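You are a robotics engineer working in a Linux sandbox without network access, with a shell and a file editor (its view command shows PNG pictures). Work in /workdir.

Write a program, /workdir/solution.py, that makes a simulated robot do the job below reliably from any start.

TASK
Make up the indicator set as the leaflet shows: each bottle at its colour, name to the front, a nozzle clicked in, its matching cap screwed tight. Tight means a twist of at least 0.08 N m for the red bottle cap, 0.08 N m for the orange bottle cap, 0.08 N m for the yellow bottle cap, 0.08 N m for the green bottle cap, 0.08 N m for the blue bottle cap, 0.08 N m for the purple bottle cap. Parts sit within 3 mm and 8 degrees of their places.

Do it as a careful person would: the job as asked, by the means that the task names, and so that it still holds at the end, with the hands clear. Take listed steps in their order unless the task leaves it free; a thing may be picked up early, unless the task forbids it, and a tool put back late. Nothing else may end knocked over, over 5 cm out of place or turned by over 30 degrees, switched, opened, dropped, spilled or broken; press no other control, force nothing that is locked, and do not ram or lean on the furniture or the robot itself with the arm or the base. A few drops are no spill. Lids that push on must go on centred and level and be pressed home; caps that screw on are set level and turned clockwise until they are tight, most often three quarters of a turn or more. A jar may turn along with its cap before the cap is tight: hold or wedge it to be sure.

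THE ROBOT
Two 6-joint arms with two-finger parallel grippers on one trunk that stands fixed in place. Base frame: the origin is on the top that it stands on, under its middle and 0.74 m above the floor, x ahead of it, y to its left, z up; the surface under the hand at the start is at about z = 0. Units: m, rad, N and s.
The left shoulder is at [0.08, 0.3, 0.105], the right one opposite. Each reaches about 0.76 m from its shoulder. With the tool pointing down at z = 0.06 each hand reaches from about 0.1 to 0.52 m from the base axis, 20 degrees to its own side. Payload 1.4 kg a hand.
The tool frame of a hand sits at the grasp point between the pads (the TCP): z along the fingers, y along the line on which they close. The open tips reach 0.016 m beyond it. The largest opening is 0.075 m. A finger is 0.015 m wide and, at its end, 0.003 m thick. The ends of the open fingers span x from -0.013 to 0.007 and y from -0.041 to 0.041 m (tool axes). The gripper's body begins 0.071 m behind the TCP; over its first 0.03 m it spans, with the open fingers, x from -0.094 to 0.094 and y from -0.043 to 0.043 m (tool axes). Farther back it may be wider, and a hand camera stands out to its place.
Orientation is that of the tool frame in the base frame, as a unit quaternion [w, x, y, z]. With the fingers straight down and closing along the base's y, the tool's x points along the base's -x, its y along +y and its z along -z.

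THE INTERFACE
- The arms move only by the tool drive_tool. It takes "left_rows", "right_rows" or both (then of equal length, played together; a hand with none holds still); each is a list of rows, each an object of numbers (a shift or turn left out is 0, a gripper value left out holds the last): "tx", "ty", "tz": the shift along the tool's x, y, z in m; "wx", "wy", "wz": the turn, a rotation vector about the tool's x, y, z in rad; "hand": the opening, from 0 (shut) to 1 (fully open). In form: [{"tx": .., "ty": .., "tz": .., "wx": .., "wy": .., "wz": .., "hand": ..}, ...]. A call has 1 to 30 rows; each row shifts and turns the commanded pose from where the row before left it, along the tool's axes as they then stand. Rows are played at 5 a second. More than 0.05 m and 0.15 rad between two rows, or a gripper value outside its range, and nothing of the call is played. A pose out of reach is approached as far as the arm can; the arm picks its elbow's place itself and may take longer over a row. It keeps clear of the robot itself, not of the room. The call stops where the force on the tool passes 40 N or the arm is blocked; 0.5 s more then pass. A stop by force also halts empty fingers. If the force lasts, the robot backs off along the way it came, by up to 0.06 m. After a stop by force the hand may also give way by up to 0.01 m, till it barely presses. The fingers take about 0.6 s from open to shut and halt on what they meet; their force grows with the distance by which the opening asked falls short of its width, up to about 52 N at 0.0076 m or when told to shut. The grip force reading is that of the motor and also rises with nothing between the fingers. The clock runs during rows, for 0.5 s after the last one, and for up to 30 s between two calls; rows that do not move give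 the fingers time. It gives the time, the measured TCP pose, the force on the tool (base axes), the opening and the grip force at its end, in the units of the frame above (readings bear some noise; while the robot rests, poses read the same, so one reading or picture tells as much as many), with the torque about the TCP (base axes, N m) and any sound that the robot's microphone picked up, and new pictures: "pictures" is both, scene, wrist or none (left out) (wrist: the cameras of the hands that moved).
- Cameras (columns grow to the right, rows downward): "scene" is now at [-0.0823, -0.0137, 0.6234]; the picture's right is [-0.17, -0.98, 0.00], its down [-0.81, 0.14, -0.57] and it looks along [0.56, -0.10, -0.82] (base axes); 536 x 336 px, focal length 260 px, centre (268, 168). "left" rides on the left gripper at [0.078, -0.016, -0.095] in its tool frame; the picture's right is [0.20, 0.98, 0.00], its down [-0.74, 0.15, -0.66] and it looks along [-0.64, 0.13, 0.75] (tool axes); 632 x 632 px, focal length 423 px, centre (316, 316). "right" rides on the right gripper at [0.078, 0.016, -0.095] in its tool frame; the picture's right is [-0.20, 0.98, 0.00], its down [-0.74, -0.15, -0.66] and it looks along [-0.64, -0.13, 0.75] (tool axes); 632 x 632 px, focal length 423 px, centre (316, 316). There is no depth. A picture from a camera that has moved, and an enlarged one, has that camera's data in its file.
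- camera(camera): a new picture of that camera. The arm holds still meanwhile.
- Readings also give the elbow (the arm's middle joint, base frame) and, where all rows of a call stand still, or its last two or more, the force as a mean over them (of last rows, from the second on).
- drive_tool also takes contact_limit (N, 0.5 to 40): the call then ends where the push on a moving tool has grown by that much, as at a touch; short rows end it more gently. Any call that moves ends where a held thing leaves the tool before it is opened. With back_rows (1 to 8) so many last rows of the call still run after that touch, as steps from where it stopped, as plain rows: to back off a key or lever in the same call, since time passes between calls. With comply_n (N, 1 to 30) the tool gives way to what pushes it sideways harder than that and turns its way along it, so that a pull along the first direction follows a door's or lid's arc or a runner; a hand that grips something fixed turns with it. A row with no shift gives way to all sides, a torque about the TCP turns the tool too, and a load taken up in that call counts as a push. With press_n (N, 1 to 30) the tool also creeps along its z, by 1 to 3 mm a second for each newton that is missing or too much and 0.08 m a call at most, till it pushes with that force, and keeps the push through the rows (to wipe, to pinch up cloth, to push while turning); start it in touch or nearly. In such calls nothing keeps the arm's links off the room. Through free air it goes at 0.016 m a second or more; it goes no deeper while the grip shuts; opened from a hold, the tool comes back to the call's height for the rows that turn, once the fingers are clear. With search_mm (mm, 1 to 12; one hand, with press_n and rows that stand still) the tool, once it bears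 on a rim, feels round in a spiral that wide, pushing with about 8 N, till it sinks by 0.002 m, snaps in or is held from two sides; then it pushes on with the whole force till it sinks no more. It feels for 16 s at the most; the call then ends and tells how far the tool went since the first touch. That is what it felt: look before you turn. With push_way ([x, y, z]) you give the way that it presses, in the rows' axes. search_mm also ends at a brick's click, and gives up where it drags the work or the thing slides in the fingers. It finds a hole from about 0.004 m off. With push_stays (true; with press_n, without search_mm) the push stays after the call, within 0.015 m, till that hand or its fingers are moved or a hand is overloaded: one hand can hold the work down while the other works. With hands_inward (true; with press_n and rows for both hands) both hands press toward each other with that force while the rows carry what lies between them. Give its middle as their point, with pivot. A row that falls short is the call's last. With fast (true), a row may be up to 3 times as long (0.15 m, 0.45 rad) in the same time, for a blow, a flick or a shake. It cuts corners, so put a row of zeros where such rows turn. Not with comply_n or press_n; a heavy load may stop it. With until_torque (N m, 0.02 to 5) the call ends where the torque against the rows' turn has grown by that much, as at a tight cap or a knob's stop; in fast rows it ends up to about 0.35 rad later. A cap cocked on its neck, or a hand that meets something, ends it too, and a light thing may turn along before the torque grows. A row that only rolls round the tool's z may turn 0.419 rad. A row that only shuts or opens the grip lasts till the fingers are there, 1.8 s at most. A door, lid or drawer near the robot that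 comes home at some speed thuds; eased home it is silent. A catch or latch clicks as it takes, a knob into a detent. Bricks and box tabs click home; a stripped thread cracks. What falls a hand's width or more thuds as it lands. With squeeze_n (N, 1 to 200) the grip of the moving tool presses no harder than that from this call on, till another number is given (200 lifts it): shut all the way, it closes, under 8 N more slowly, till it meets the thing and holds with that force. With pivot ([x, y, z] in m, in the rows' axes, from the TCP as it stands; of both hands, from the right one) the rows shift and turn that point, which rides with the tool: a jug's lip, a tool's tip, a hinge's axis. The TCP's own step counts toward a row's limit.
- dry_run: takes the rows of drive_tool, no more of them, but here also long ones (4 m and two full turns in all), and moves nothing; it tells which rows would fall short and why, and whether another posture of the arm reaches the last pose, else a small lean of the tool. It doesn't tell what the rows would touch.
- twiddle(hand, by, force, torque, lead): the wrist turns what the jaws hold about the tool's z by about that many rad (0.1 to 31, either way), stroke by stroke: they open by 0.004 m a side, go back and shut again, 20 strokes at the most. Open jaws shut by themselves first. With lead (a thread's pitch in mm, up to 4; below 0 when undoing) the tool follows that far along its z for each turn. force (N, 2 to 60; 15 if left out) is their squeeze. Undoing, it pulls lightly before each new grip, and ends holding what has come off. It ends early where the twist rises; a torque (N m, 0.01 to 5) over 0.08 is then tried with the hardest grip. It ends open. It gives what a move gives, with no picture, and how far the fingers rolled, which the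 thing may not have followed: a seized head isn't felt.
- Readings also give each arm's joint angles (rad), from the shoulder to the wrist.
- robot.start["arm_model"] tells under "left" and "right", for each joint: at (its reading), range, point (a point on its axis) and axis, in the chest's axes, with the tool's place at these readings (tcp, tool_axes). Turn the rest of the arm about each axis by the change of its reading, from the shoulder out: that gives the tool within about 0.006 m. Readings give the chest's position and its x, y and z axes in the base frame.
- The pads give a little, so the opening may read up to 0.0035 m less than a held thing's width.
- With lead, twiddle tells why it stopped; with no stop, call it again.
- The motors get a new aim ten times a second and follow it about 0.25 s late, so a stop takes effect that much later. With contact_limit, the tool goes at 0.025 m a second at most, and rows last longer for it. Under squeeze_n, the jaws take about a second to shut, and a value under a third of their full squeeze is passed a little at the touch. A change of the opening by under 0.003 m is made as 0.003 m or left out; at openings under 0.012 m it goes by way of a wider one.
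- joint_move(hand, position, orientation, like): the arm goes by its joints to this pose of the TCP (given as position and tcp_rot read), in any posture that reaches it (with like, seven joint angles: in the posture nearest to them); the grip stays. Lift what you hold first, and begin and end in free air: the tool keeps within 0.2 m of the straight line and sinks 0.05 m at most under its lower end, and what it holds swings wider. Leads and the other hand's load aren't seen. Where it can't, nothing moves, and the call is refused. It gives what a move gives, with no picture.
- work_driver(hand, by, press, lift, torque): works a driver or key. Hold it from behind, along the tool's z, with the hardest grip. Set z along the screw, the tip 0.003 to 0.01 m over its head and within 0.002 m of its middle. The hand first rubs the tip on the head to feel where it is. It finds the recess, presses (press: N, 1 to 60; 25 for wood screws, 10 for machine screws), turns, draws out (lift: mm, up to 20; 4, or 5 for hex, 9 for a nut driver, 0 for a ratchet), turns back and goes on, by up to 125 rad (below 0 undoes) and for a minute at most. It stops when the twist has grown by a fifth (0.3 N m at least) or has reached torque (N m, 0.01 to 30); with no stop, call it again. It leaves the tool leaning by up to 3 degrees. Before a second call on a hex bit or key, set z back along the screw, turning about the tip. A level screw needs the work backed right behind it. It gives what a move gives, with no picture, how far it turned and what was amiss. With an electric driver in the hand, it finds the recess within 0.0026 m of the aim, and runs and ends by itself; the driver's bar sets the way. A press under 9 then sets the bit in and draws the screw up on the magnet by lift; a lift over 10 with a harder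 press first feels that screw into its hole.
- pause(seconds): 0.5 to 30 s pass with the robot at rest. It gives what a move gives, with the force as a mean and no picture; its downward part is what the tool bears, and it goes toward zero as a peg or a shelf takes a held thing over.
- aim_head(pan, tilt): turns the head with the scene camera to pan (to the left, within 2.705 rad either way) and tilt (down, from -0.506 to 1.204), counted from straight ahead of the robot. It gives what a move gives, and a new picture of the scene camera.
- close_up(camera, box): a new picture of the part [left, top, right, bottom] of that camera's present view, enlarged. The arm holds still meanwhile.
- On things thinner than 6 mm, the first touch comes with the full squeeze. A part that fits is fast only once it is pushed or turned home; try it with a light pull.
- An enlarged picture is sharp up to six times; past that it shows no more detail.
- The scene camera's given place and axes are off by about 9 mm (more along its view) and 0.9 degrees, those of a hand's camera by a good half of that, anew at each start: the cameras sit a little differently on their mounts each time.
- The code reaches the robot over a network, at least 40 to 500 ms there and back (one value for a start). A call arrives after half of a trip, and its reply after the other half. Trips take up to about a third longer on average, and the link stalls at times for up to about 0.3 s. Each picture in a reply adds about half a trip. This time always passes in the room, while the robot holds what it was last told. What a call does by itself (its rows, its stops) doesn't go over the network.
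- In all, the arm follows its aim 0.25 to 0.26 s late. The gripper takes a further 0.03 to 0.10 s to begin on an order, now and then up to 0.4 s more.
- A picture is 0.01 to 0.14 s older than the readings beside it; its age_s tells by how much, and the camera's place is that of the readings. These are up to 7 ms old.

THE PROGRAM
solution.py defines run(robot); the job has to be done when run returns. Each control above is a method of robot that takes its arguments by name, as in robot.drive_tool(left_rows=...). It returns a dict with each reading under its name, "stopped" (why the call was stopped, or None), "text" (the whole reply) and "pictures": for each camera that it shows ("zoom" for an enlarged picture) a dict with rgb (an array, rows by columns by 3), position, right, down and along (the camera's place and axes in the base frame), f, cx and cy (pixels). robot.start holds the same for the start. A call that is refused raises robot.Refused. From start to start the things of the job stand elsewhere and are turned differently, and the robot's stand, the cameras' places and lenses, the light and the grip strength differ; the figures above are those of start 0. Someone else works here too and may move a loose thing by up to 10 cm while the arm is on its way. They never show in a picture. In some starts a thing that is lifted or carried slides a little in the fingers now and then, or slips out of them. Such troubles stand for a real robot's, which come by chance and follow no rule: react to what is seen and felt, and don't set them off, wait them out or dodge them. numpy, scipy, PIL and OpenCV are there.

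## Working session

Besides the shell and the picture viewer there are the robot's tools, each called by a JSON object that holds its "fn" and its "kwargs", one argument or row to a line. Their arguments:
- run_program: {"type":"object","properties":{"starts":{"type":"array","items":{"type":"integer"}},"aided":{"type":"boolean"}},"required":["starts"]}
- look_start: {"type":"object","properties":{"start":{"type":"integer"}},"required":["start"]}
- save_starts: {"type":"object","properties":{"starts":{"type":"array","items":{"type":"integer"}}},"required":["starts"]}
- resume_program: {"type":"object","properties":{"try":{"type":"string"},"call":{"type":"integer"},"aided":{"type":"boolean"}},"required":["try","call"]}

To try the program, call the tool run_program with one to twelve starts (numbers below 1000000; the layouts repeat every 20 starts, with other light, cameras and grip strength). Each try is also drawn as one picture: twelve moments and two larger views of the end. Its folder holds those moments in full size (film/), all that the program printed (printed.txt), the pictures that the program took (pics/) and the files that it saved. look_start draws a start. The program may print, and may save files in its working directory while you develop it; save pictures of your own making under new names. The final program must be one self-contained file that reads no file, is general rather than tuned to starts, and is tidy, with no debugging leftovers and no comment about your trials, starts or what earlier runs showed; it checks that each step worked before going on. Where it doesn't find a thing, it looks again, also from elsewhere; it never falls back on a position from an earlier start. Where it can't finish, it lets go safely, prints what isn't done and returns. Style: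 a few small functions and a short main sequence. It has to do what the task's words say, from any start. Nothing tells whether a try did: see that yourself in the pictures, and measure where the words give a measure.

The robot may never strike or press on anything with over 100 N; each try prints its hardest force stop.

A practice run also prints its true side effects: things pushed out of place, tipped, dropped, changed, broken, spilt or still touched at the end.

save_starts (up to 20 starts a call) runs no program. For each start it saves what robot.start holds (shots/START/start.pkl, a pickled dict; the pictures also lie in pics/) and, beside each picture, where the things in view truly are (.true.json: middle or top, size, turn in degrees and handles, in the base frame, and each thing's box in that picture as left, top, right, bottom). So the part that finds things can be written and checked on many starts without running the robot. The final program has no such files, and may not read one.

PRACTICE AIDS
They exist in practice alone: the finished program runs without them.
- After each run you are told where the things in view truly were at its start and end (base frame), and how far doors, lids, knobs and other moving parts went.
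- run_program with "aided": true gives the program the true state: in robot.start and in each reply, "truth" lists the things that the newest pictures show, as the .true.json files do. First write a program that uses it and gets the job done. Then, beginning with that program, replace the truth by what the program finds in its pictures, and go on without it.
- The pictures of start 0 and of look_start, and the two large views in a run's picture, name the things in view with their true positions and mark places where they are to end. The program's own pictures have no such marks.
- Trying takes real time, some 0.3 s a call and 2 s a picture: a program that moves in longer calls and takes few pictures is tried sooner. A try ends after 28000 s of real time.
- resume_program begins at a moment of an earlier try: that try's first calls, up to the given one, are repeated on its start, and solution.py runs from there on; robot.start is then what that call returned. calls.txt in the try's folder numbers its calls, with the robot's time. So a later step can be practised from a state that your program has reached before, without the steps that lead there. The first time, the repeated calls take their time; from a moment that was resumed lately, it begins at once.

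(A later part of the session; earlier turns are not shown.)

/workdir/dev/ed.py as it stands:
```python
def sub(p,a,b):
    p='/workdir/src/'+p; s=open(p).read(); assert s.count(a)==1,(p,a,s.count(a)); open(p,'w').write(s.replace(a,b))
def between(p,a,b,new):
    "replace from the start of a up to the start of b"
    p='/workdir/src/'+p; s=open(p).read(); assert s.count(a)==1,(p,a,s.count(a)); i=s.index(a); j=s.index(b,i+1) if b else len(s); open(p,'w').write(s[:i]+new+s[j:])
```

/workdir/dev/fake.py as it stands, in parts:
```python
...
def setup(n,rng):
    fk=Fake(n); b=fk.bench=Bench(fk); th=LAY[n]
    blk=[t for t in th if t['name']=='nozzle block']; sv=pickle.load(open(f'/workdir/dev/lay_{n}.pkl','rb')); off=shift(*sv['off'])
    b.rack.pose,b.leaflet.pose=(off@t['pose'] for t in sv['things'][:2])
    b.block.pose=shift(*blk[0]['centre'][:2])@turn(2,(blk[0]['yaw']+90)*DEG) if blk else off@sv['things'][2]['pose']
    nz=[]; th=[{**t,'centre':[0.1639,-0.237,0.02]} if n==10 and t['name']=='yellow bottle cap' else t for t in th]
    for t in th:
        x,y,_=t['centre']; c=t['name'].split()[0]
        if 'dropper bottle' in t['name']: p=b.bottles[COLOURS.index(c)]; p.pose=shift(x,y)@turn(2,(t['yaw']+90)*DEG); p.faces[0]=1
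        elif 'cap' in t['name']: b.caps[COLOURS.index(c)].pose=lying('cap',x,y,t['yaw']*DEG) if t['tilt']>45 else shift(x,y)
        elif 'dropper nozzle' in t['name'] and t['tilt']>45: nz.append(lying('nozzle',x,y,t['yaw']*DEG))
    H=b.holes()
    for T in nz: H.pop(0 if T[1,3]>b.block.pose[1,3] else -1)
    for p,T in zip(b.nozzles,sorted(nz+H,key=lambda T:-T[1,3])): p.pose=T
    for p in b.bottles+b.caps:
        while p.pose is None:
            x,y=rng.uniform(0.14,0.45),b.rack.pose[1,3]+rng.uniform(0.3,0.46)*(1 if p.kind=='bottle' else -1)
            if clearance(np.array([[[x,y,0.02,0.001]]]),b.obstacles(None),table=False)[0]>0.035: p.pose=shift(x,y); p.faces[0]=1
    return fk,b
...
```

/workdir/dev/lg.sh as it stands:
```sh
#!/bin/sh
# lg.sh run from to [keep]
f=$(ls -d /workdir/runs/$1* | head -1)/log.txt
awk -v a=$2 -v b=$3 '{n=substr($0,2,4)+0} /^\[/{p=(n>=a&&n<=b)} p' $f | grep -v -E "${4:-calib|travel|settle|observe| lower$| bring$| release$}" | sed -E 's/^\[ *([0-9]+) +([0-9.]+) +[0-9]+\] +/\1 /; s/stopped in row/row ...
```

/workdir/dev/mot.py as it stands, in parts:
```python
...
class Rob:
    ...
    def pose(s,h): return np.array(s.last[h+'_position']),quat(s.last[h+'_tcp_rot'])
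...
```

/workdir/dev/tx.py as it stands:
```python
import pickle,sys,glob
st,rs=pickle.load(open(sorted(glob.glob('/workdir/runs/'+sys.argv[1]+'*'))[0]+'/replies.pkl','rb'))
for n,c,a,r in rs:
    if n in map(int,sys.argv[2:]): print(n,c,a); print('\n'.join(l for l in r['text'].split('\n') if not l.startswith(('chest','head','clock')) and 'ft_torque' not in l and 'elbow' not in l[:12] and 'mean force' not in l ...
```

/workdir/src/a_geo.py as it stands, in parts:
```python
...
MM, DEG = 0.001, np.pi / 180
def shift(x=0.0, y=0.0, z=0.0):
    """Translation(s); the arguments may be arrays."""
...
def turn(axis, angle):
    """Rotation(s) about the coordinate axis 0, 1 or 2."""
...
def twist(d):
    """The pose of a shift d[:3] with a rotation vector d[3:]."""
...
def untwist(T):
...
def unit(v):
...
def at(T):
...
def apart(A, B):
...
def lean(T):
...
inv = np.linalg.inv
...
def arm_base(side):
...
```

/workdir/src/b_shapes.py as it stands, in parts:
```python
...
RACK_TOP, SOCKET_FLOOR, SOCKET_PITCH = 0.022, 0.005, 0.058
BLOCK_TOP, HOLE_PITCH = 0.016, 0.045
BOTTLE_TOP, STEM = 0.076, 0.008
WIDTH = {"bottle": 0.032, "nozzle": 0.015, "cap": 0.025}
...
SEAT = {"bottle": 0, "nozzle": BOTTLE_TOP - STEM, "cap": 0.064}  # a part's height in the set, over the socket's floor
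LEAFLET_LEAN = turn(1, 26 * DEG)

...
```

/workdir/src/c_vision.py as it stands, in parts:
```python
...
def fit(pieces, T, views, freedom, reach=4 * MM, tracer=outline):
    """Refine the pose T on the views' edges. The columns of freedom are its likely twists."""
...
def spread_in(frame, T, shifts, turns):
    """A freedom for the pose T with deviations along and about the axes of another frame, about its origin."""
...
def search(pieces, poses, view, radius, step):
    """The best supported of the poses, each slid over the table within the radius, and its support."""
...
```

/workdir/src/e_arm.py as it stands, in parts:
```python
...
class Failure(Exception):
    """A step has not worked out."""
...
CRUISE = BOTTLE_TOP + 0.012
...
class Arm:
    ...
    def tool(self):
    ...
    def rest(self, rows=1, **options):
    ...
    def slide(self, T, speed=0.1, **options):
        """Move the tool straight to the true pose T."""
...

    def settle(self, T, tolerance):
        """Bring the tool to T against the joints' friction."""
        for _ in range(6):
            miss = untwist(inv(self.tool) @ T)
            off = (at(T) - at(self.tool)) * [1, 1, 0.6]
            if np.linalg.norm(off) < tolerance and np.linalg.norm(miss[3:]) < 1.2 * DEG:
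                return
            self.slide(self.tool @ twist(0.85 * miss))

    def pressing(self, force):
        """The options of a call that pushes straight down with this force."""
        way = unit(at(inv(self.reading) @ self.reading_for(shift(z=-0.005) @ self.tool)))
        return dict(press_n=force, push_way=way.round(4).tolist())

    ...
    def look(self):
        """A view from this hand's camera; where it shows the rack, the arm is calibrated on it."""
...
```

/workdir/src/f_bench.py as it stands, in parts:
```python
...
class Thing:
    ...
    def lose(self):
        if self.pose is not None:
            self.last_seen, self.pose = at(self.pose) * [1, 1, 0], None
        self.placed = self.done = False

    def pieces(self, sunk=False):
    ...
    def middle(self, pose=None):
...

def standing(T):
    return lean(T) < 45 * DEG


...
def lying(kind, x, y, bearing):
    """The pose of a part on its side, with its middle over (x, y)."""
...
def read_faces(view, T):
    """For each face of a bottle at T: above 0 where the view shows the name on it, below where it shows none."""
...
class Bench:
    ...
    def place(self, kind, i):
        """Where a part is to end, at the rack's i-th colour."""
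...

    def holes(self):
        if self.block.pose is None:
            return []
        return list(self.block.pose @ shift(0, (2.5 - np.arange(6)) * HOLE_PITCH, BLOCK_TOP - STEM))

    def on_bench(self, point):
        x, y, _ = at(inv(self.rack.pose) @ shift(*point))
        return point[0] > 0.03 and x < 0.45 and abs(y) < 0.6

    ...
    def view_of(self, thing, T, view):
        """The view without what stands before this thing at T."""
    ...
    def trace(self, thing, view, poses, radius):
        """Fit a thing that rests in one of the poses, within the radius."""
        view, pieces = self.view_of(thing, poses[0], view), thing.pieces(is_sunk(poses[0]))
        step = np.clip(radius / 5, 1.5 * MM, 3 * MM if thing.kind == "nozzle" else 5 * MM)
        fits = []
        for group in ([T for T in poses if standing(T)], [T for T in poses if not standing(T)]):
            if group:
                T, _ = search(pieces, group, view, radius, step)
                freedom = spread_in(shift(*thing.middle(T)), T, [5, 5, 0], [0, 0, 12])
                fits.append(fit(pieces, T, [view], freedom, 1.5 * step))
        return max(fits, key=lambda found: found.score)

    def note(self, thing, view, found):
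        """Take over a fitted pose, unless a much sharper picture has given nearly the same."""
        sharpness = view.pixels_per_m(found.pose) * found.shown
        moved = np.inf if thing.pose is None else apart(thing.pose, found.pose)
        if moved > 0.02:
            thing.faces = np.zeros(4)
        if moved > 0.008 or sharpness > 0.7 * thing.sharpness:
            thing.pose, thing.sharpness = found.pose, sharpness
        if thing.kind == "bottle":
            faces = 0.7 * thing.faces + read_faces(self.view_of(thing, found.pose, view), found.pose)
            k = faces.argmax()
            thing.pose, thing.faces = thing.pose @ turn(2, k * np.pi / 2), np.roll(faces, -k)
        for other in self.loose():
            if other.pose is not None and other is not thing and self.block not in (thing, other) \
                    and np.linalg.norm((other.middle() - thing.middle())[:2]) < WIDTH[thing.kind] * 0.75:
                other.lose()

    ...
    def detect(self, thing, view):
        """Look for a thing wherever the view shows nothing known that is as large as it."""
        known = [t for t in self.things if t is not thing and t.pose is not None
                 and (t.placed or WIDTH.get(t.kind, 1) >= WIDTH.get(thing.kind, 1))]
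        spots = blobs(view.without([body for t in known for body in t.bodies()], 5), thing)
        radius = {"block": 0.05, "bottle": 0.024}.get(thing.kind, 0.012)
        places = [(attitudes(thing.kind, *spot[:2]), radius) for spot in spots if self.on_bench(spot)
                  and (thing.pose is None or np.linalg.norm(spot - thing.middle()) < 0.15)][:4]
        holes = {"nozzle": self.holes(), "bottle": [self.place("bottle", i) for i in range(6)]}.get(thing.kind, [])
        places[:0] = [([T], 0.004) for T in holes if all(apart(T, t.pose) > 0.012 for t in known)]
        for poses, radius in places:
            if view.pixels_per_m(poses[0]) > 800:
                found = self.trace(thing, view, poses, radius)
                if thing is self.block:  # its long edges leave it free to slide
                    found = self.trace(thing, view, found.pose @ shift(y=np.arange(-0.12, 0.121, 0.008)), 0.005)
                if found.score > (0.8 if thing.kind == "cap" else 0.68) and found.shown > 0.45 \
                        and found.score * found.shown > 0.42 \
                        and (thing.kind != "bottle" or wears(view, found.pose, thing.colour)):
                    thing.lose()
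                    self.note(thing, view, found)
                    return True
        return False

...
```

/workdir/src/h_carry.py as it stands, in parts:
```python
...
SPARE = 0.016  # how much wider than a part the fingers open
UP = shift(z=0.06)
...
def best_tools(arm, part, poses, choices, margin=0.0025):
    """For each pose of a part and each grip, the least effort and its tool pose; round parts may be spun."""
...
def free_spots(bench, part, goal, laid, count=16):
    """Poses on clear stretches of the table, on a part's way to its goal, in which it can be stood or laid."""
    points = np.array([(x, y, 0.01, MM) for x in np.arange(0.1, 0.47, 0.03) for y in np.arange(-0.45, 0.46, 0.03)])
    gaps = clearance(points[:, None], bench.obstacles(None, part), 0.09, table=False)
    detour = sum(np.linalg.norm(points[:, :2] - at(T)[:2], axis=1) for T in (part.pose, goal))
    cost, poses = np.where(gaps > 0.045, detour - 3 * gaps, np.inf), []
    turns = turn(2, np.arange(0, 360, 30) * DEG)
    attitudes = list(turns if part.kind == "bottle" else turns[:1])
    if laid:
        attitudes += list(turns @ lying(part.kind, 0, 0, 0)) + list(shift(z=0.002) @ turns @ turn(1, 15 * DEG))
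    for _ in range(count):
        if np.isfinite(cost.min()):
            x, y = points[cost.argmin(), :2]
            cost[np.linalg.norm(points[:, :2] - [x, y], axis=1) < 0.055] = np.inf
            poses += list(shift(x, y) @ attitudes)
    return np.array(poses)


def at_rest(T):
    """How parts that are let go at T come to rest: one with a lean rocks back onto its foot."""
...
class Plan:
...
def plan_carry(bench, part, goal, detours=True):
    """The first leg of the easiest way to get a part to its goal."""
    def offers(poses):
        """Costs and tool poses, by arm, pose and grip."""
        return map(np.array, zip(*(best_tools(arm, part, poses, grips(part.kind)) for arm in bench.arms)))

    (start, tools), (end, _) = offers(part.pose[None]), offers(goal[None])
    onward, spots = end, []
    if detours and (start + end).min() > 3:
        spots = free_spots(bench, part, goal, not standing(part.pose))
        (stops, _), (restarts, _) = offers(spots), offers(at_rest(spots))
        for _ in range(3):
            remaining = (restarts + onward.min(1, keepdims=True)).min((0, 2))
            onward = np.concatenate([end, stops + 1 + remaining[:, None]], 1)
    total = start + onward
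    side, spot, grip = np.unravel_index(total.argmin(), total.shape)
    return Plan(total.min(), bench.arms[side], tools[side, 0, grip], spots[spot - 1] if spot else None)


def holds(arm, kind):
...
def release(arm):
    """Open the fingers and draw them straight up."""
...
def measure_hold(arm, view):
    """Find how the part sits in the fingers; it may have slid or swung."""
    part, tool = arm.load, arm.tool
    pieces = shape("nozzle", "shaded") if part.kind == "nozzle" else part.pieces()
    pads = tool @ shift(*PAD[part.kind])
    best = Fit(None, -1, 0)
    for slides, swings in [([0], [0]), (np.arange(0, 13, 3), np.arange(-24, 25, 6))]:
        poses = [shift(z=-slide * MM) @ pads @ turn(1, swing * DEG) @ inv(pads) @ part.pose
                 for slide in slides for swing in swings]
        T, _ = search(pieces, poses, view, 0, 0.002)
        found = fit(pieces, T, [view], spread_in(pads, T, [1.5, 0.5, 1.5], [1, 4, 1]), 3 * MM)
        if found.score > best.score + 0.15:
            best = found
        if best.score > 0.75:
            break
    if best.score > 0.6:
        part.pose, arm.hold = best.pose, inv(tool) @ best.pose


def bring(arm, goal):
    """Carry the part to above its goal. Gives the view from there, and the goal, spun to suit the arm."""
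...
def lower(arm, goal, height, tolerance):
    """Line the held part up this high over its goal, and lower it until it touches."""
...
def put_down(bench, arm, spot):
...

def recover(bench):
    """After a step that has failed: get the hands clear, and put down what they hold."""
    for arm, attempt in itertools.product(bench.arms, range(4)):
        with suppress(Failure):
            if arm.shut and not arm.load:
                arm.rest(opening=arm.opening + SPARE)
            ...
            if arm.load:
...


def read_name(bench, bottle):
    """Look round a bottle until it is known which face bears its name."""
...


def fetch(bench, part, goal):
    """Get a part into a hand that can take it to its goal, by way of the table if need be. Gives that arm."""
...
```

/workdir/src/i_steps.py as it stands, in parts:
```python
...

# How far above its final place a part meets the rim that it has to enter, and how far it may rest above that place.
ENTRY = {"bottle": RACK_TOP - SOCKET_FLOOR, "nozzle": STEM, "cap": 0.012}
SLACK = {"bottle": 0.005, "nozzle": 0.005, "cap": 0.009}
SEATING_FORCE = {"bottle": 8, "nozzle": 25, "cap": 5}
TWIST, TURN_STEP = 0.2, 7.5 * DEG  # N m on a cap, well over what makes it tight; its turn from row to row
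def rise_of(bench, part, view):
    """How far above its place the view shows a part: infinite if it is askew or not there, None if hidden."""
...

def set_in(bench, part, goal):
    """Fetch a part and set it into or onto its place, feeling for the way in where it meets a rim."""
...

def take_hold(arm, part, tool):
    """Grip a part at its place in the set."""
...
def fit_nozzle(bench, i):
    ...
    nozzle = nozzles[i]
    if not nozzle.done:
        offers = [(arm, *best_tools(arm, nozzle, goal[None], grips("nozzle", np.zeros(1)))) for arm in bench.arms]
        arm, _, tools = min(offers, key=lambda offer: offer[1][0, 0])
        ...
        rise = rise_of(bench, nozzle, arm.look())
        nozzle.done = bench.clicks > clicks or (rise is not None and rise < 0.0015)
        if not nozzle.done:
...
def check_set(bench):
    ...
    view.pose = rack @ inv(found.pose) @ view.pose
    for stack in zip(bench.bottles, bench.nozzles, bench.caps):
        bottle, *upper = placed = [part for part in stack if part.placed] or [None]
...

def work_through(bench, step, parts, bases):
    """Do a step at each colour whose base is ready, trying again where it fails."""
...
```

```bash
cd /workdir && cat runs/018_start21/printed.txt | tail -12; grep -n -B10 -A4 "FAIL bring.*slipped" runs/018_start21/log.txt | cut -c1-300
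```

```text
Trouble at purple: the fingers have met something on their way to the nozzle.
Trouble at purple: the fingers have met something on their way to the nozzle.
Trouble at purple: the fingers have met something on their way to the nozzle.
Trouble at purple: the fingers have met something on their way to the nozzle.
Trouble at orange: the orange cap has slipped out of the fingers.
Trouble at purple: the fingers have met something on their way to the nozzle.
Trouble at purple: the fingers have met something on their way to the nozzle.
Trouble at purple: the fingers have met something on their way to the nozzle.
Trouble at purple: the fingers have met something on their way to the nozzle.
Trouble at purple: the fingers have met something on their way to the nozzle.
Not done: purple nozzle, purple cap.
calls 738 clock 1312.3 real 1337 cpu 90
366-[ 297  506.6   637]    plan nozzle (428.2,-233.4,7.5 h136 l90.0) [0. 0. 0. 0.] right cost 3.88 (414.2,-220.1,18.8 h136 l150.0) spot None cpu 0.3
367-[ 297  506.6   637]    pick nozzle
368-[ 299  510.4   639]     travel right 2 [ 18.  13. 102.  51.  25.  58.] [2.7 -0.2 2.8 | 0.2 -0.4 -0.0] cpu 0.0
369-[ 300  511.2   642]     observe cpu 0.5 nozzle 2.9; orange cap NEW (448.4,-348.8,0.0 h-1 l0.0) LOST []
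370-[ 301  512.5   642]     settle 1 [4.8 1.3 2.3 | 0.1 -0.2 0.8] -> [1.3 -0.4 -2.8 | -0.1 0.0 0.2]
371-[ 302  515.5   645]     call drive_tool right {'contact_limit': 8} tool (411.9,-222.1,24.1 h135 l149.8) w29.8 F [0.2, -0.3, 1.0] g 0.1 stop:  {}
372-[ 305  517.8   646]     settle 3 [0.2 -0.9 5.4 | -0.0 -0.3 -0.2] -> [0.0 -0.7 -0.8 | -0.1 0.0 -0.2]
373-[ 306  519.1   648]     call drive_tool right {'squeeze_n': 35} tool (412.4,-221.1,17.8 h135 l150.0) w13.8 F [-0.2, 0.0, 1.1] g 31.9 stop:  {}
374-[ 307  520.9   649]    bring
375-[ 308  522.7   650]     call drive_tool right {} tool (371.7,-235.9,113.1 h104 l159.8) w0.0 F [2.1, -0.1, 1.2] g 0.0 stop: stopped in row 7 (right hand): the held thing left the tool; the commanded  {}
376:[ 308  522.7   650]     FAIL bring the nozzle has slipped out of the fingers
377-[ 308  522.7   650]    FAIL set_in the nozzle has slipped out of the fingers
378-[ 308  522.7   650]   FAIL fit_nozzle the nozzle has slipped out of the fingers
379-[ 308  522.7   650]  recover
380-[ 310  525.0   652]  check_set
--
560-[ 423  744.9   843]    pick orange cap
561-[ 424  747.6   845]     travel left 1 [ 0. -6. 92. 83.  0.  0.] [0.3 -1.3 0.1 | 0.2 0.5 0.1] cpu 0.0
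562-[ 425  749.4   845]     travel right 2 [-8. 29. 77. 66. -2. -6.] [-2.0 1.7 0.9 | 0.0 0.3 -0.2] cpu 0.0
563-[ 426  750.1   847]     observe cpu 0.2 orange cap 4.0 LOST []
564-[ 427  751.2   847]     settle 1 [-5.8 1.5 1.0 | 0.1 0.3 0.2] -> [-0.7 -0.2 -0.2 | -0.1 -0.0 0.2]
565-[ 428  754.1   849]     call drive_tool right {'contact_limit': 8} tool (449.2,-352.1,24.7 h179 l169.6) w40.0 F [0.5, 0.5, -0.8] g 0.1 stop:  {}
566-[ 432  757.2   851]     settle 4 [3.1 -1.8 2.8 | -0.2 -0.4 0.2] -> [0.2 -0.7 -0.3 | -0.2 0.1 -0.1]
567-[ 433  758.8   852]     call drive_tool right {'squeeze_n': 30} tool (447.0,-350.6,23.0 h178 l169.8) w23.8 F [1.2, -0.9, -0.5] g 30.8 stop:  {}
568-[ 434  760.8   853]    bring
569-[ 436  764.6   856]     call drive_tool right {} tool (285.7,28.0,153.0 h-121 l169.8) w0.0 F [-1.4, -1.1, -0.6] g 29.2 stop: stopped in row 10 (right hand): the held thing left the tool; the commanded {}
570:[ 436  764.6   856]     FAIL bring the orange cap has slipped out of the fingers
571-[ 436  764.6   856]    FAIL set_in the orange cap has slipped out of the fingers
572-[ 436  764.6   856]   FAIL screw_cap the orange cap has slipped out of the fingers
573-[ 436  764.6   856]  recover
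574-[ 437  765.5   857]  screw_cap 2
```

```bash
cd /workdir && grep -n -E "orange cap" runs/018_start21/log.txt | cut -c1-200 | tail -12; grep -E "hold |FAIL (bring|pick)" runs/018_start21/log.txt | cut -c1-170; cat runs/018_start21/calls.txt | sed -n '300,312p' | cut -c1-200
```

```text
773:[ 642 1133.8  1186]    plan orange cap (345.3,154.5,12.5 h76 l90.0) [0. 0. 0. 0.] left cost 3.84 (349.4,171.5,20.3 h-104 l150.0) spot None cpu 0.3
774:[ 642 1133.8  1186]    pick orange cap
776:[ 645 1140.3  1191]     observe cpu 0.4 orange cap 0.5 LOST []
790:[ 662 1164.8  1216]    rise orange cap 7.3 [-0.1 -0.1 7.3 | -0.1 0.1 -0.1] score 0.93 shown 1.00
791:[ 662 1164.8  1216]   take_hold orange cap
822:[ 706 1249.7  1291]   rise orange cap 0.5 [-0.2 0.1 0.5 | 0.6 -0.1 0.1] score 0.64 shown 1.00
827:[ 708 1252.3  1294]   rise orange cap 0.2 [0.0 -0.3 0.2 | 1.4 -0.3 -0.0] score 0.69 shown 1.00
848:[ 713 1263.8  1303]   rise orange cap 0.0 [0.0 -0.2 0.0 | 1.4 -0.2 -0.0] score 0.67 shown 1.00
869:[ 719 1276.0  1311]   rise orange cap 0.1 [0.0 -0.2 0.1 | 1.4 -0.2 -0.0] score 0.67 shown 1.00
890:[ 725 1287.9  1320]   rise orange cap 0.0 [0.0 -0.2 0.0 | 1.4 -0.2 -0.0] score 0.69 shown 1.00
911:[ 731 1300.1  1328]   rise orange cap 0.0 [0.0 -0.2 0.0 | 1.4 -0.2 -0.0] score 0.67 shown 1.00
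931:[ 738 1312.3  1336]   rise orange cap 0.1 [0.0 -0.2 0.1 | 1.4 -0.1 -0.0] score 0.69 shown 1.00
[  50   88.0   112]     FAIL pick the fingers have met something on their way to the red bottle
[  61  106.0   135]     hold [ 0.1 -0.  -0.2  0.1  0.  -0.1] foot [-0.2 -0.1 0.2 | -0.1 0.1 0.1] score 0.94 shown 0.52
[  83  146.2   187]     hold [-0.6  0.   2.1 -0.1  0.   0. ] foot [0.1 -0.6 -2.1 | 0.0 -0.1 -0.0] score 0.85 shown 0.56
[ 100  175.2   221]     hold [ 0.  0.  0.  0. -0. -0.] foot [0.0 0.0 0.0 | 0.0 0.0 0.0] score 0.58 shown 0.65
[ 123  207.2   266]     hold [-0.6 -0.1 -0.1  0.1  0.1 -0.2] foot [-0.2 -0.4 0.3 | 0.1 0.1 0.1] score 0.68 shown 0.68
[ 139  234.4   305]      hold [-0.1 -0.   0.   0.1  0.3  0. ] foot [-0.2 -0.0 -0.1 | 0.1 0.3 -0.0] score 0.72 shown 0.52
[ 157  263.7   343]     hold [ 0.  0. -0. -0. -0.  0.] foot [0.0 0.0 0.0 | 0.0 0.0 0.0] score 0.31 shown 0.57
[ 179  294.0   383]     hold [-0.  0.  0. -0.  0.  0.] foot [0.0 0.0 0.0 | 0.0 0.0 0.0] score 0.35 shown 0.77
[ 199  326.9   428]     hold [-0.1 -0.1 -0.1 -0.  -1.  -0. ] foot [0.4 -0.4 0.1 | -0.7 -0.7 0.0] score 0.57 shown 0.52
[ 219  358.0   468]     hold [-0.  -0.  -0.1 -0.3 -0.2 -0. ] foot [0.1 0.1 0.1 | 0.3 -0.2 0.0] score 0.94 shown 0.46
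[ 239  391.1   504]     hold [ 0.4  0.   0.2 -0.  -1.9  0. ] foot [0.3 0.3 -0.1 | 1.3 -1.4 -0.0] score 1.00 shown 0.53
[ 256  429.7   551]     hold [ 0.1  0.   0.   0.1 -1.  -0. ] foot [0.3 0.2 -0.0 | 0.6 -0.8 0.0] score 1.00 shown 0.50
[ 278  462.1   592]     hold [-0.1  0.1  0.1  0.2  0.9 -0.1] foot [-0.2 -0.1 -0.1 | -0.6 0.6 0.0] score 1.00 shown 0.60
[ 286  489.4   620]     hold [-0.   0.   0.1  0.1  0.  -0. ] foot [0.0 -0.0 -0.1 | -0.1 -0.1 -0.0] score 1.00 shown 0.60
[ 308  522.7   650]     FAIL bring the nozzle has slipped out of the fingers
[ 338  566.4   699]      hold [-0.7  0.1  0.   0.   1.3 -0.1] foot [-0.3 0.3 0.2 | -1.1 -0.7 0.1] score 1.00 shown 0.40
[ 346  579.3   711]     FAIL pick the fingers have met something on their way to the nozzle
[ 352  591.4   720]     FAIL pick the fingers have met something on their way to the nozzle
[ 357  603.0   729]     FAIL pick the fingers have met something on their way to the nozzle
[ 363  615.3   737]     FAIL pick the fingers have met something on their way to the nozzle
[ 375  636.0   752]     hold [-0.6 -0.1 -0.5  0.1  0.4 -0. ] foot [0.3 0.1 0.7 | -0.4 0.1 0.0] score 0.57 shown 0.47
[ 386  664.9   782]   take_hold red cap
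[ 436  764.6   856]     FAIL bring the orange cap has slipped out of the fingers
[ 451  788.2   875]     hold [-0.6 -0.1 -0.5  0.2  0.1 -0. ] foot [0.5 0.2 0.6 | -0.2 -0.1 0.0] score 1.00 shown 0.47
[ 456  796.1   884]   take_hold yellow cap
[ 510  898.9   977]     hold [ 0.1 -0.   0.2  0.2 -2.  -0. ] foot [0.6 -0.3 -0.2 | -0.8 -1.8 -0.0] score 0.95 shown 0.47
[ 518  912.5   991]   take_hold green cap
[ 579 1020.2  1083]     hold [ 0.1 -0.   0.   0.3 -0.8  0. ] foot [0.3 -0.1 -0.0 | -0.1 -0.8 -0.0] score 1.00 shown 0.51
[ 586 1029.5  1095]   take_hold blue cap
[ 651 1152.9  1204]     hold [ 0.6 -0.1  0.5  0.   0.1 -0. ] foot [0.1 -0.1 -0.8 | 0.0 0.1 0.0] score 0.37 shown 0.42
[ 662 1164.8  1216]   take_hold orange cap
[ 711 1259.9  1300]     FAIL pick the fingers have met something on their way to the nozzle
[ 717 1272.0  1309]     FAIL pick the fingers have met something on their way to the nozzle
[ 723 1283.9  1317]     FAIL pick the fingers have met something on their way to the nozzle
[ 729 1296.1  1325]     FAIL pick the fingers have met something on their way to the nozzle
[ 735 1307.5  1333]     FAIL pick the fingers have met something on their way to the nozzle
300 511.2 s drive_tool
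301 512.5 s drive_tool
302 515.5 s drive_tool
303 516.2 s drive_tool
304 517.0 s drive_tool
305 517.8 s drive_tool
306 519.1 s drive_tool
307 520.9 s drive_tool
308 522.7 s drive_tool
309 523.9 s drive_tool
310 525.0 s drive_tool
311 527.6 s drive_tool
312 527.6 s close_up
```

```bash
cd /workdir && W=260 sh dev/lg.sh 023_start24 495 516 "NOTHING"; python3 dev/tx.py 023_start24 505 506 507 511 | cut -c1-600
```

```text
495 right {'squeeze_n': 35} tool (366.3,-233.2,17.1 h104 l144.8) w13.6 F [0.9, -0.3, 0.6] g 34.0 stop:  {'hardest press of base, trunk or arm so far': '40 N'}
496 bring
497 travel right 1 [ 19. -53. 142.  34.  -7.  -6.] [-0.3 -1.1 1.1 | 0.1 0.5 -0.2] cpu 0.0
498 hold [ 0.4  0.1  0.5  0.2  0.6 -0.2] foot [0.0 -0.0 -0.7 | -0.6 0.4 0.0] score 0.59 shown 0.45
498 lower
498 settle 0 [-0.1 -1.2 0.0 | -0.4 0.9 -0.4] -> [-0.1 -1.2 0.0 | -0.4 0.9 -0.4]
499 right {'cl': 5} tool (261.1,-210.2,109.6 h-150 l123.9) w13.6 F [0.2, 0.0, 1.4] g 34.1 stop:  {'hardest press of base, trunk or arm so far': '40 N'}
503 settle 4 [-0.1 0.5 3.2 | -0.2 -0.6 0.5] -> [0.0 -0.3 -1.4 | 0.1 -0.0 -0.3]
504 right {'cl': 5} tool (265.7,-208.5,99.3 h-150 l122.1) w13.6 F [-0.5, -1.1, 2.6] g 34.1 stop:  {'hardest press of base, trunk or arm so far': '40 N'}
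505 right {'search_mm': 4, 'press_n': 25} tool (256.4,-205.8,93.5 h-145 l112.7) w13.6 F [-1.0, -1.8, 7.5] g 33.9 stop:  {'went': [-0.0099, 0.001, -0.0028], 'hardest press of base, trunk or arm so far': '40 N'}
505 FAIL set_in the right arm has come too near to the robot's body
505 FAIL fit_nozzle the right arm has come too near to the robot's body
505 recover
509 check_set
510 FAIL check_set the right arm has come too near to the robot's body
510 fit_nozzle 0
510 set_in nozzle
510 plan nozzle (319.1,94.4,7.5 h1 l90.0) [0. 0. 0. 0.] left cost 6.52 (331.9,94.6,20.5 h-179 l180.0) spot (190.0,254.5,7.5 h90 l90.0) cpu 1.3
510 pick nozzle
511 FAIL pick the right arm has come too near to the robot's body
511 FAIL set_in the right arm has come too near to the robot's body
511 FAIL fit_nozzle the right arm has come too near to the robot's body
511 recover
515 fit_nozzle 5
515 set_in nozzle
515 plan nozzle (265.6,-201.3,76.1 h30 l8.8) [0. 0. 0. 0.] right cost 0.87 (261.8,-202.4,101.6 h149 l171.2) spot None cpu 0.0
515 pick nozzle
516 FAIL pick the right arm has come too near to the robot's body
516 FAIL set_in the right arm has come too near to the robot's body
516 FAIL fit_nozzle the right arm has come too near to the robot's body
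516 recover
505 drive_tool {'search_mm': 4, 'press_n': 25, 'push_way': [0.8652, 0.0195, 0.501]}
left_position: [0.2959, 0.2992, 0.1986]
left_tcp_rot: [0.094, 0.001, 0.996, -0.001]
left_ft_force: [0.1, -0.2, 0.3]
left_gripper_width: 0.075
left_grip_force: 0.1
left_joint angles: [0.002, -0.101, 0.0, 1.609, 1.445, 1.569, 0.0]
right_position: [0.2649, -0.2051, 0.1046]
right_tcp_rot: [0.559, -0.212, 0.792, 0.121]
right_ft_force: [-1.0, -1.8, 7.5]
right_gripper_width: 0.0136
right_grip_force: 33.9
right_joint angles: [0.387, -1.274, 0.0, 2.899, 0.3, 1.489, -0.079]
right hand out of reach, approached as far as the arm can: row 2 (row 2: the arm would meet the robot's body; short by 0.0 m and 0.0 rad)
right joints allow a turn about the tool's z of: [0.0, -0.873]
the right tool went since the first touch: [-0.0099, 0.001, -0.0028]
hardest press of base, trunk or arm so far: 40 N
stops so far: 1

506 drive_tool {}
left_position: [0.2959, 0.2992, 0.1987]
left_tcp_rot: [0.094, 0.001, 0.996, -0.001]
left_ft_force: [0.8, -0.3, 0.9]
left_gripper_width: 0.075
left_grip_force: 0.1
left_joint angles: [0.002, -0.101, 0.0, 1.609, 1.445, 1.569, 0.0]
right_position: [0.2634, -0.2061, 0.1056]
right_tcp_rot: [0.538, -0.215, 0.807, 0.118]
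right_ft_force: [1.3, -0.9, 3.3]
right_gripper_width: 0.0136
right_grip_force: 33.4
right_joint angles: [0.389, -1.218, 0.0, 2.852, 0.342, 1.491, -0.079]
right hand out of reach, approached as far as the arm can: row 2 (row 2: the arm would meet the robot's body; short by 0.004 m and 0.0 rad)
right joints allow a turn about the tool's z of: [0.0, 0.0]
hardest press of base, trunk or arm so far: 40 N
stops so far: 1

507 drive_tool {}
left_position: [0.2959, 0.2992, 0.1987]
left_tcp_rot: [0.094, 0.001, 0.996, -0.001]
left_ft_force: [0.0, 0.3, -0.1]
left_gripper_width: 0.075
left_grip_force: 0.0
left_joint angles: [0.002, -0.101, 0.0, 1.609, 1.445, 1.569, 0.0]
right_position: [0.2634, -0.2061, 0.1055]
right_tcp_rot: [0.538, -0.215, 0.807, 0.118]
right_ft_force: [0.9, -1.2, 4.8]
right_gripper_width: 0.0136
right_grip_force: 33.7
right_joint angles: [0.389, -1.218, 0.0, 2.852, 0.342, 1.491, -0.079]
right hand out of reach, approached as far as the arm can: row 1 (row 1: the arm would meet the robot's body; short by 0.011 m and 0.0 rad)
right joints allow a turn about the tool's z of: [0.0, 0.0]
hardest press of base, trunk or arm so far: 40 N
stops so far: 1

511 drive_tool {}
left_position: [0.2959, 0.2993, 0.1987]
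left_tcp_rot: [0.095, 0.001, 0.995, -0.001]
left_ft_force: [-0.3, -0.3, 0.2]
left_gripper_width: 0.075
left_grip_force: 0.1
left_joint angles: [0.002, -0.101, 0.0, 1.609, 1.445, 1.569, 0.0]
right_position: [0.2632, -0.2062, 0.1055]
right_tcp_rot: [0.537, -0.215, 0.807, 0.118]
right_ft_force: [0.3, -0.9, 3.8]
right_gripper_width: 0.0136
right_grip_force: 33.9
right_joint angles: [0.389, -1.218, 0.0, 2.852, 0.344, 1.491, -0.079]
right hand out of reach, approached as far as the arm can: row 1 (row 1: the arm would meet the robot's body; short by 0.019 m and 0.14 rad)
right joints allow a turn about the tool's z of: [0.0, 0.0]
hardest press of base, trunk or arm so far: 40 N
stops so far: 1
```

```bash
cd /workdir && rm -rf /tmp/src_old5 && cp -r src /tmp/src_old5 && cat > /tmp/e.py <<'EOF'
exec(open('/workdir/dev/ed.py').read())
# --- arm
between('e_arm.py','    def settle(self','    def pressing(', '''    def settle(self, T, tolerance):
        """Bring the tool to T against the joints' friction, but not against what may be in the way."""
        told = at(self.tool)
        for _ in range(6):
            miss, off = untwist(inv(self.tool) @ T), at(T) - at(self.tool)
            there = np.linalg.norm(off * [1, 1, 0.6]) < tolerance and np.linalg.norm(miss[3:]) < 1.2 * DEG
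            if there or np.linalg.norm(told - at(self.tool)) > 0.009:
                return
            told = told + 0.85 * off
            self.slide(self.tool @ twist(0.85 * miss))

''')
# --- bench
sub('f_bench.py','''            self.last_seen, self.pose = at(self.pose) * [1, 1, 0], None
        self.placed = self.done = False
''','''            self.last_seen, self.pose, self.searched = at(self.pose) * [1, 1, 0], None, False
        self.placed = self.done = False

    def weigh_faces(self, evidence):
        """Take in more evidence for a bottle's name on each face, and turn its pose to suit the likeliest."""
        faces = 0.7 * self.faces + evidence
        self.pose, self.faces = self.pose @ turn(2, faces.argmax() * np.pi / 2), np.roll(faces, -faces.argmax())
''')
sub('f_bench.py','''            faces = 0.7 * thing.faces + read_faces(self.view_of(thing, found.pose, view), found.pose)
            k = faces.argmax()
            thing.pose, thing.faces = thing.pose @ turn(2, k * np.pi / 2), np.roll(faces, -k)
''','''            thing.weigh_faces(read_faces(self.view_of(thing, found.pose, view), found.pose))
''')
between('f_bench.py','    def holes(self)','    def on_bench(', '''    def seats(self, kind):
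        """Where a loose part may sit other than on the table: for each place, its poses there."""
        places = [self.place(kind, i) for i, bottle in enumerate(self.bottles) if bottle.placed != (kind == "bottle")]
        cocked = turn(2, np.arange(0, 360, 45) * DEG) @ turn(1, 18 * DEG)
        seats = [T @ shift(z=RESTING[kind]) @ np.array([np.eye(4), *cocked]) for T in places if kind in WIDTH]
        if kind == "nozzle" and self.block.pose is not None:
            return [*self.block.pose @ shift(0, (2.5 - np.arange(6)[:, None]) * HOLE_PITCH, BLOCK_TOP - STEM), *seats]
        return seats

''')
sub('f_bench.py','''for i, bottle in enumerate(self.bottles) if bottle.placed != (kind == "bottle")]''','''for i in range(6) if kind in WIDTH and self.bottles[i].placed != (kind == "bottle")]''')
sub('f_bench.py',''' for T in places if kind in WIDTH]''',''' for T in places]''')
sub('b_shapes.py','LEAFLET_LEAN =','RESTING = {"bottle": 0, "nozzle": 0.005, "cap": 0.007}  # how much higher it sits while it is loose\nLEAFLET_LEAN =')
between('f_bench.py','        for group in ([T for T in poses if standing','        return max(fits', '''        for tilt in {np.digitize(lean(T), TILTS) for T in poses}:
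            T, _ = search(pieces, [T for T in poses if np.digitize(lean(T), TILTS) == tilt], view, radius, step)
            freedom = spread_in(shift(*thing.middle(T)), T, [5, 5, 4], [8 * (tilt == 1), 8 * (tilt == 1), 12])
            found = fit(pieces, T, [view], freedom, 1.5 * step)
            sight = thing.middle(found.pose) - at(view.pose)
            found.pose = shift(*sight * (thing.middle(T) - thing.middle(found.pose))[2] / sight[2]) @ found.pose
            found.score -= 0.1 * (tilt == 1)
            fits.append(found)
''')
sub('f_bench.py','def standing(T):','TILTS = np.array([3, 45]) * DEG  # the leans that part upright from cocked, and cocked from lying\n\n\ndef standing(T):')
sub('f_bench.py','return lean(T) < 45 * DEG','return lean(T) < TILTS[1]')
between('f_bench.py','        holes = {"nozzle": self.holes()','        for poses, radius in places', '''        places[:0] = [(poses, 0.004) for poses in self.seats(thing.kind)
                      if all(apart(poses[0], t.pose) > 0.015 or t.kind != thing.kind for t in known)]
''')
# --- carry
between('h_carry.py','    if laid:','    for _ in range(count)', '''    if laid:
        attitudes += list(turns @ lying(part.kind, 0, 0, 0))
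    if laid and part.kind != "bottle":
        attitudes += list(shift(z=0.002) @ turns @ turn(1, 15 * DEG))
''')
sub('h_carry.py','''        (stops, _), (restarts, _) = offers(spots), offers(at_rest(spots))
''','''        (stops, _), index = offers(spots), np.arange(len(spots))
        restarts = stops[:, np.where(standing(spots), np.maximum.accumulate(index * (lean(spots) < DEG)), index)]
''')
sub('h_carry.py','[1.5, 0.5, 1.5], [1, 4, 1]','[2.5, 0.5, 2.5], [1, 4, 1]')
between('h_carry.py','def recover(','def read_name(', '''def back_off(arm, outward):
    """Raise a hand over the bottles, and move it this far away from its own shoulder."""
    if arm.shut and not arm.load:
        arm.rest(opening=arm.opening + SPARE)
    if arm.tool[2, 3] < CRUISE + 0.04 or outward:
        away = outward * unit((at(arm.tool) - at(arm_base(arm.side)))[:2])
        arm.slide(shift(*away, max(CRUISE + 0.05 - arm.tool[2, 3], 0)) @ arm.tool, 0.06)


def set_aside(bench, arm, tilt):
    """Put the held part down on the nearest clear spot, tilted by this much more if it must be."""
    part = arm.load
    spots = shift(z=abs(tilt) * 0.02) @ free_spots(bench, part, part.pose, True, 30) @ turn(1, tilt)
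    costs, _ = best_tools(arm, part, spots, inv(arm.hold)[None])
    put_down(bench, arm, spots[(costs[:, 0] + 4 * apart(spots, arm.tool) + 2 * lean(spots)).argmin()])


def recover(bench):
    """After a step that has failed: get the hands clear, and put down what they hold."""
    for arm in bench.arms:
        for outward, tilt in ((0, 0), (0.02, 0), (0.02, 0.3), (0.04, -0.3), (0.02, 0.6), (0.02, -0.6)):
            with suppress(Failure):
                back_off(arm, outward)
                if arm.load:
                    set_aside(bench, arm, tilt)
                break
        else:
            raise Failure(f"the {arm.side} hand cannot be got clear")


''')
# --- steps
between('i_steps.py','# How far above its final','SEATING_FORCE', '''# How far above its final place a part meets the rim that it has to enter.
ENTRY = {"bottle": RACK_TOP - SOCKET_FLOOR, "nozzle": STEM, "cap": 0.012}
''')
between('i_steps.py','def set_in(','def take_hold(', '''def feel_in(bench, arm, goal, reach):
    """Lower the held part to its place, feeling this far (mm) round for the way in. Whether it has gone in."""
    part, clicks = arm.load, bench.clicks
    lower(arm, goal, ENTRY[part.kind] + 0.005, 0.0009)
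    touched = part.pose[2, 3] - goal[2, 3]
    if bench.clicks > clicks or (part.kind != "nozzle" and touched < ENTRY[part.kind] * 0.5 + RESTING[part.kind] * 0.4):
        return True
    arm.rest(2, search_mm=reach, **arm.pressing(SEATING_FORCE[part.kind]))
    height = part.pose[2, 3] - goal[2, 3]
    if part.kind == "nozzle" and bench.clicks == clicks and height < touched - 0.003:
        arm.rest(10, **arm.pressing(SEATING_FORCE["nozzle"]))
    return bench.clicks > clicks or -0.007 < height < min(touched - 0.003, RESTING[part.kind] + 0.005)


def set_in(bench, part, goal):
    """Fetch a part and set it into or onto its place."""
    arm = fetch(bench, part, goal)
    for reach in (4, 7, 7):
        _, goal = bring(arm, goal)
        if not holds(arm, part.kind):
            raise Failure(f"the {part} has slid in the fingers")
        clicks = bench.clicks
        if feel_in(bench, arm, goal, reach):
            release(arm)
            part.pose, part.placed, part.done = goal, True, part.kind == "bottle"
            if part.kind == "nozzle" and bench.clicks > clicks:
                part.done = True
            elif rise_of(bench, part, arm.look()) == np.inf:
                part.placed = part.done = False
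                raise Failure(f"the {part} does not sit well in its place")
            return
        arm.slide(UP @ goal @ inv(arm.hold), 0.04)
    raise Failure(f"the {part} does not go into its place")


''')
between('i_steps.py','        nozzle.done = bench.clicks','        if not nozzle.done:\n            raise','''        nozzle.done = bench.clicks > clicks or (rise is not None and rise < 0.0035)
''')
between('i_steps.py','    for stack in zip(bench.bottles','def work_through(', '''    for bottle, nozzle, cap in zip(bench.bottles, bench.nozzles, bench.caps):
        if cap.done and rise_of(bench, cap, view) == np.inf:
            cap.done = False
        elif bottle.done and not nozzle.placed and rise_of(bench, bottle, view) == np.inf:
            bottle.lose()
        elif bottle.done and read_faces(bench.view_of(bottle, bottle.pose, view), bottle.pose)[0] < -0.5:
            bottle.placed = bottle.done = False
            bottle.weigh_faces([-3, 0, 0, 0])


''')
EOF
python3 /tmp/e.py && sed -i 's/H=b.holes()/H=[s[0] for s in b.seats("nozzle")]/' dev/fake.py && sh dev/build.sh && grep -h -E "call drive_tool.*contact_limit.: 5|search_mm|set_in|rise " runs/018_start21/log.txt runs/018_start25/log.txt runs/023_start27/log.txt | sed -E 's/^\[ *([0-9]+) +([0-9.]+) +[0-9]+\] +/\1 /; s/call drive_tool //; s/ F .*//' | grep -A4 -E "set_in .*(cap|bottle)" | awk '/set_in/{printf "\n%s %s: ",$3,$4; next} /tool/{match($0,/,[0-9.]+ h/); printf "%s%s ", ($0~/search/?"S":""), substr($0,RSTART+1,RLENGTH-3)} /rise/{printf "rise %s ", $5}'
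```

```text
1786 solution.py

red bottle: 
set_in the: 
orange bottle: 78.1 54.4 rise 0.8 
yellow bottle: 77.8 57.8 rise 1.0 
green bottle: 78.6 52.9 rise 1.1 
blue bottle: 73.8 53.2 rise 0.4 
purple bottle: 55.0 50.5 75.7 49.1 
red bottle: 79.8 71.8 S58.5 rise 3.1 
red cap: 109.3 102.5 S95.5 rise 7.7 
orange cap: 
set_in the: 
yellow cap: 107.4 95.7 rise 6.4 rise -0.0 
green cap: 111.7 104.8 S98.4 rise 6.1 
blue cap: 112.4 99.7 rise 6.8 rise -0.1 
orange cap: 106.8 93.7 rise 7.3 rise 0.5 
red bottle: 
set_in the: 
orange bottle: 78.1 63.7 S53.0 rise 0.6 
yellow bottle: 77.2 53.1 rise 1.3 
green bottle: 74.0 51.8 rise 1.2 
blue bottle: 73.1 52.1 rise -0.1 
purple bottle: 57.6 51.8 74.7 54.2 
red bottle: 77.8 55.7 rise -0.1 rise 2.0 
red bottle: 76.0 53.9 rise 1.6 
orange bottle: 77.5 53.3 rise 2.3 
yellow bottle: 76.7 54.0 rise 1.9 
green bottle: 71.6 51.6 rise 0.6 
blue bottle: 62.3 49.6 78.1 64.5 
purple bottle: 55.7 48.6 76.0 51.0 
red cap: 108.8 104.7 S105.1 112.5 
orange cap: 110.9 97.9 rise inf 
set_in the: 
yellow cap: 109.0 102.7 S96.8 rise 7.0 
green cap: 
set_in the: 
blue cap: 109.0 96.2 rise 6.4 rise -1.0 
green cap: 
set_in the: rise -0.0 rise 2.0 rise 0.0 rise [-0.0 
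green cap: 
set_in the: rise -0.0 rise 2.0 rise 0.0 rise [-0.0 
green cap: 
set_in the: rise -0.0 rise 2.0 rise 0.0 rise [-0.0 
green cap: 
set_in the: rise -0.0 rise 2.0 rise 0.0 rise [-0.0 
green cap: 111.7 107.4 S101.9 rise 8.3 
```

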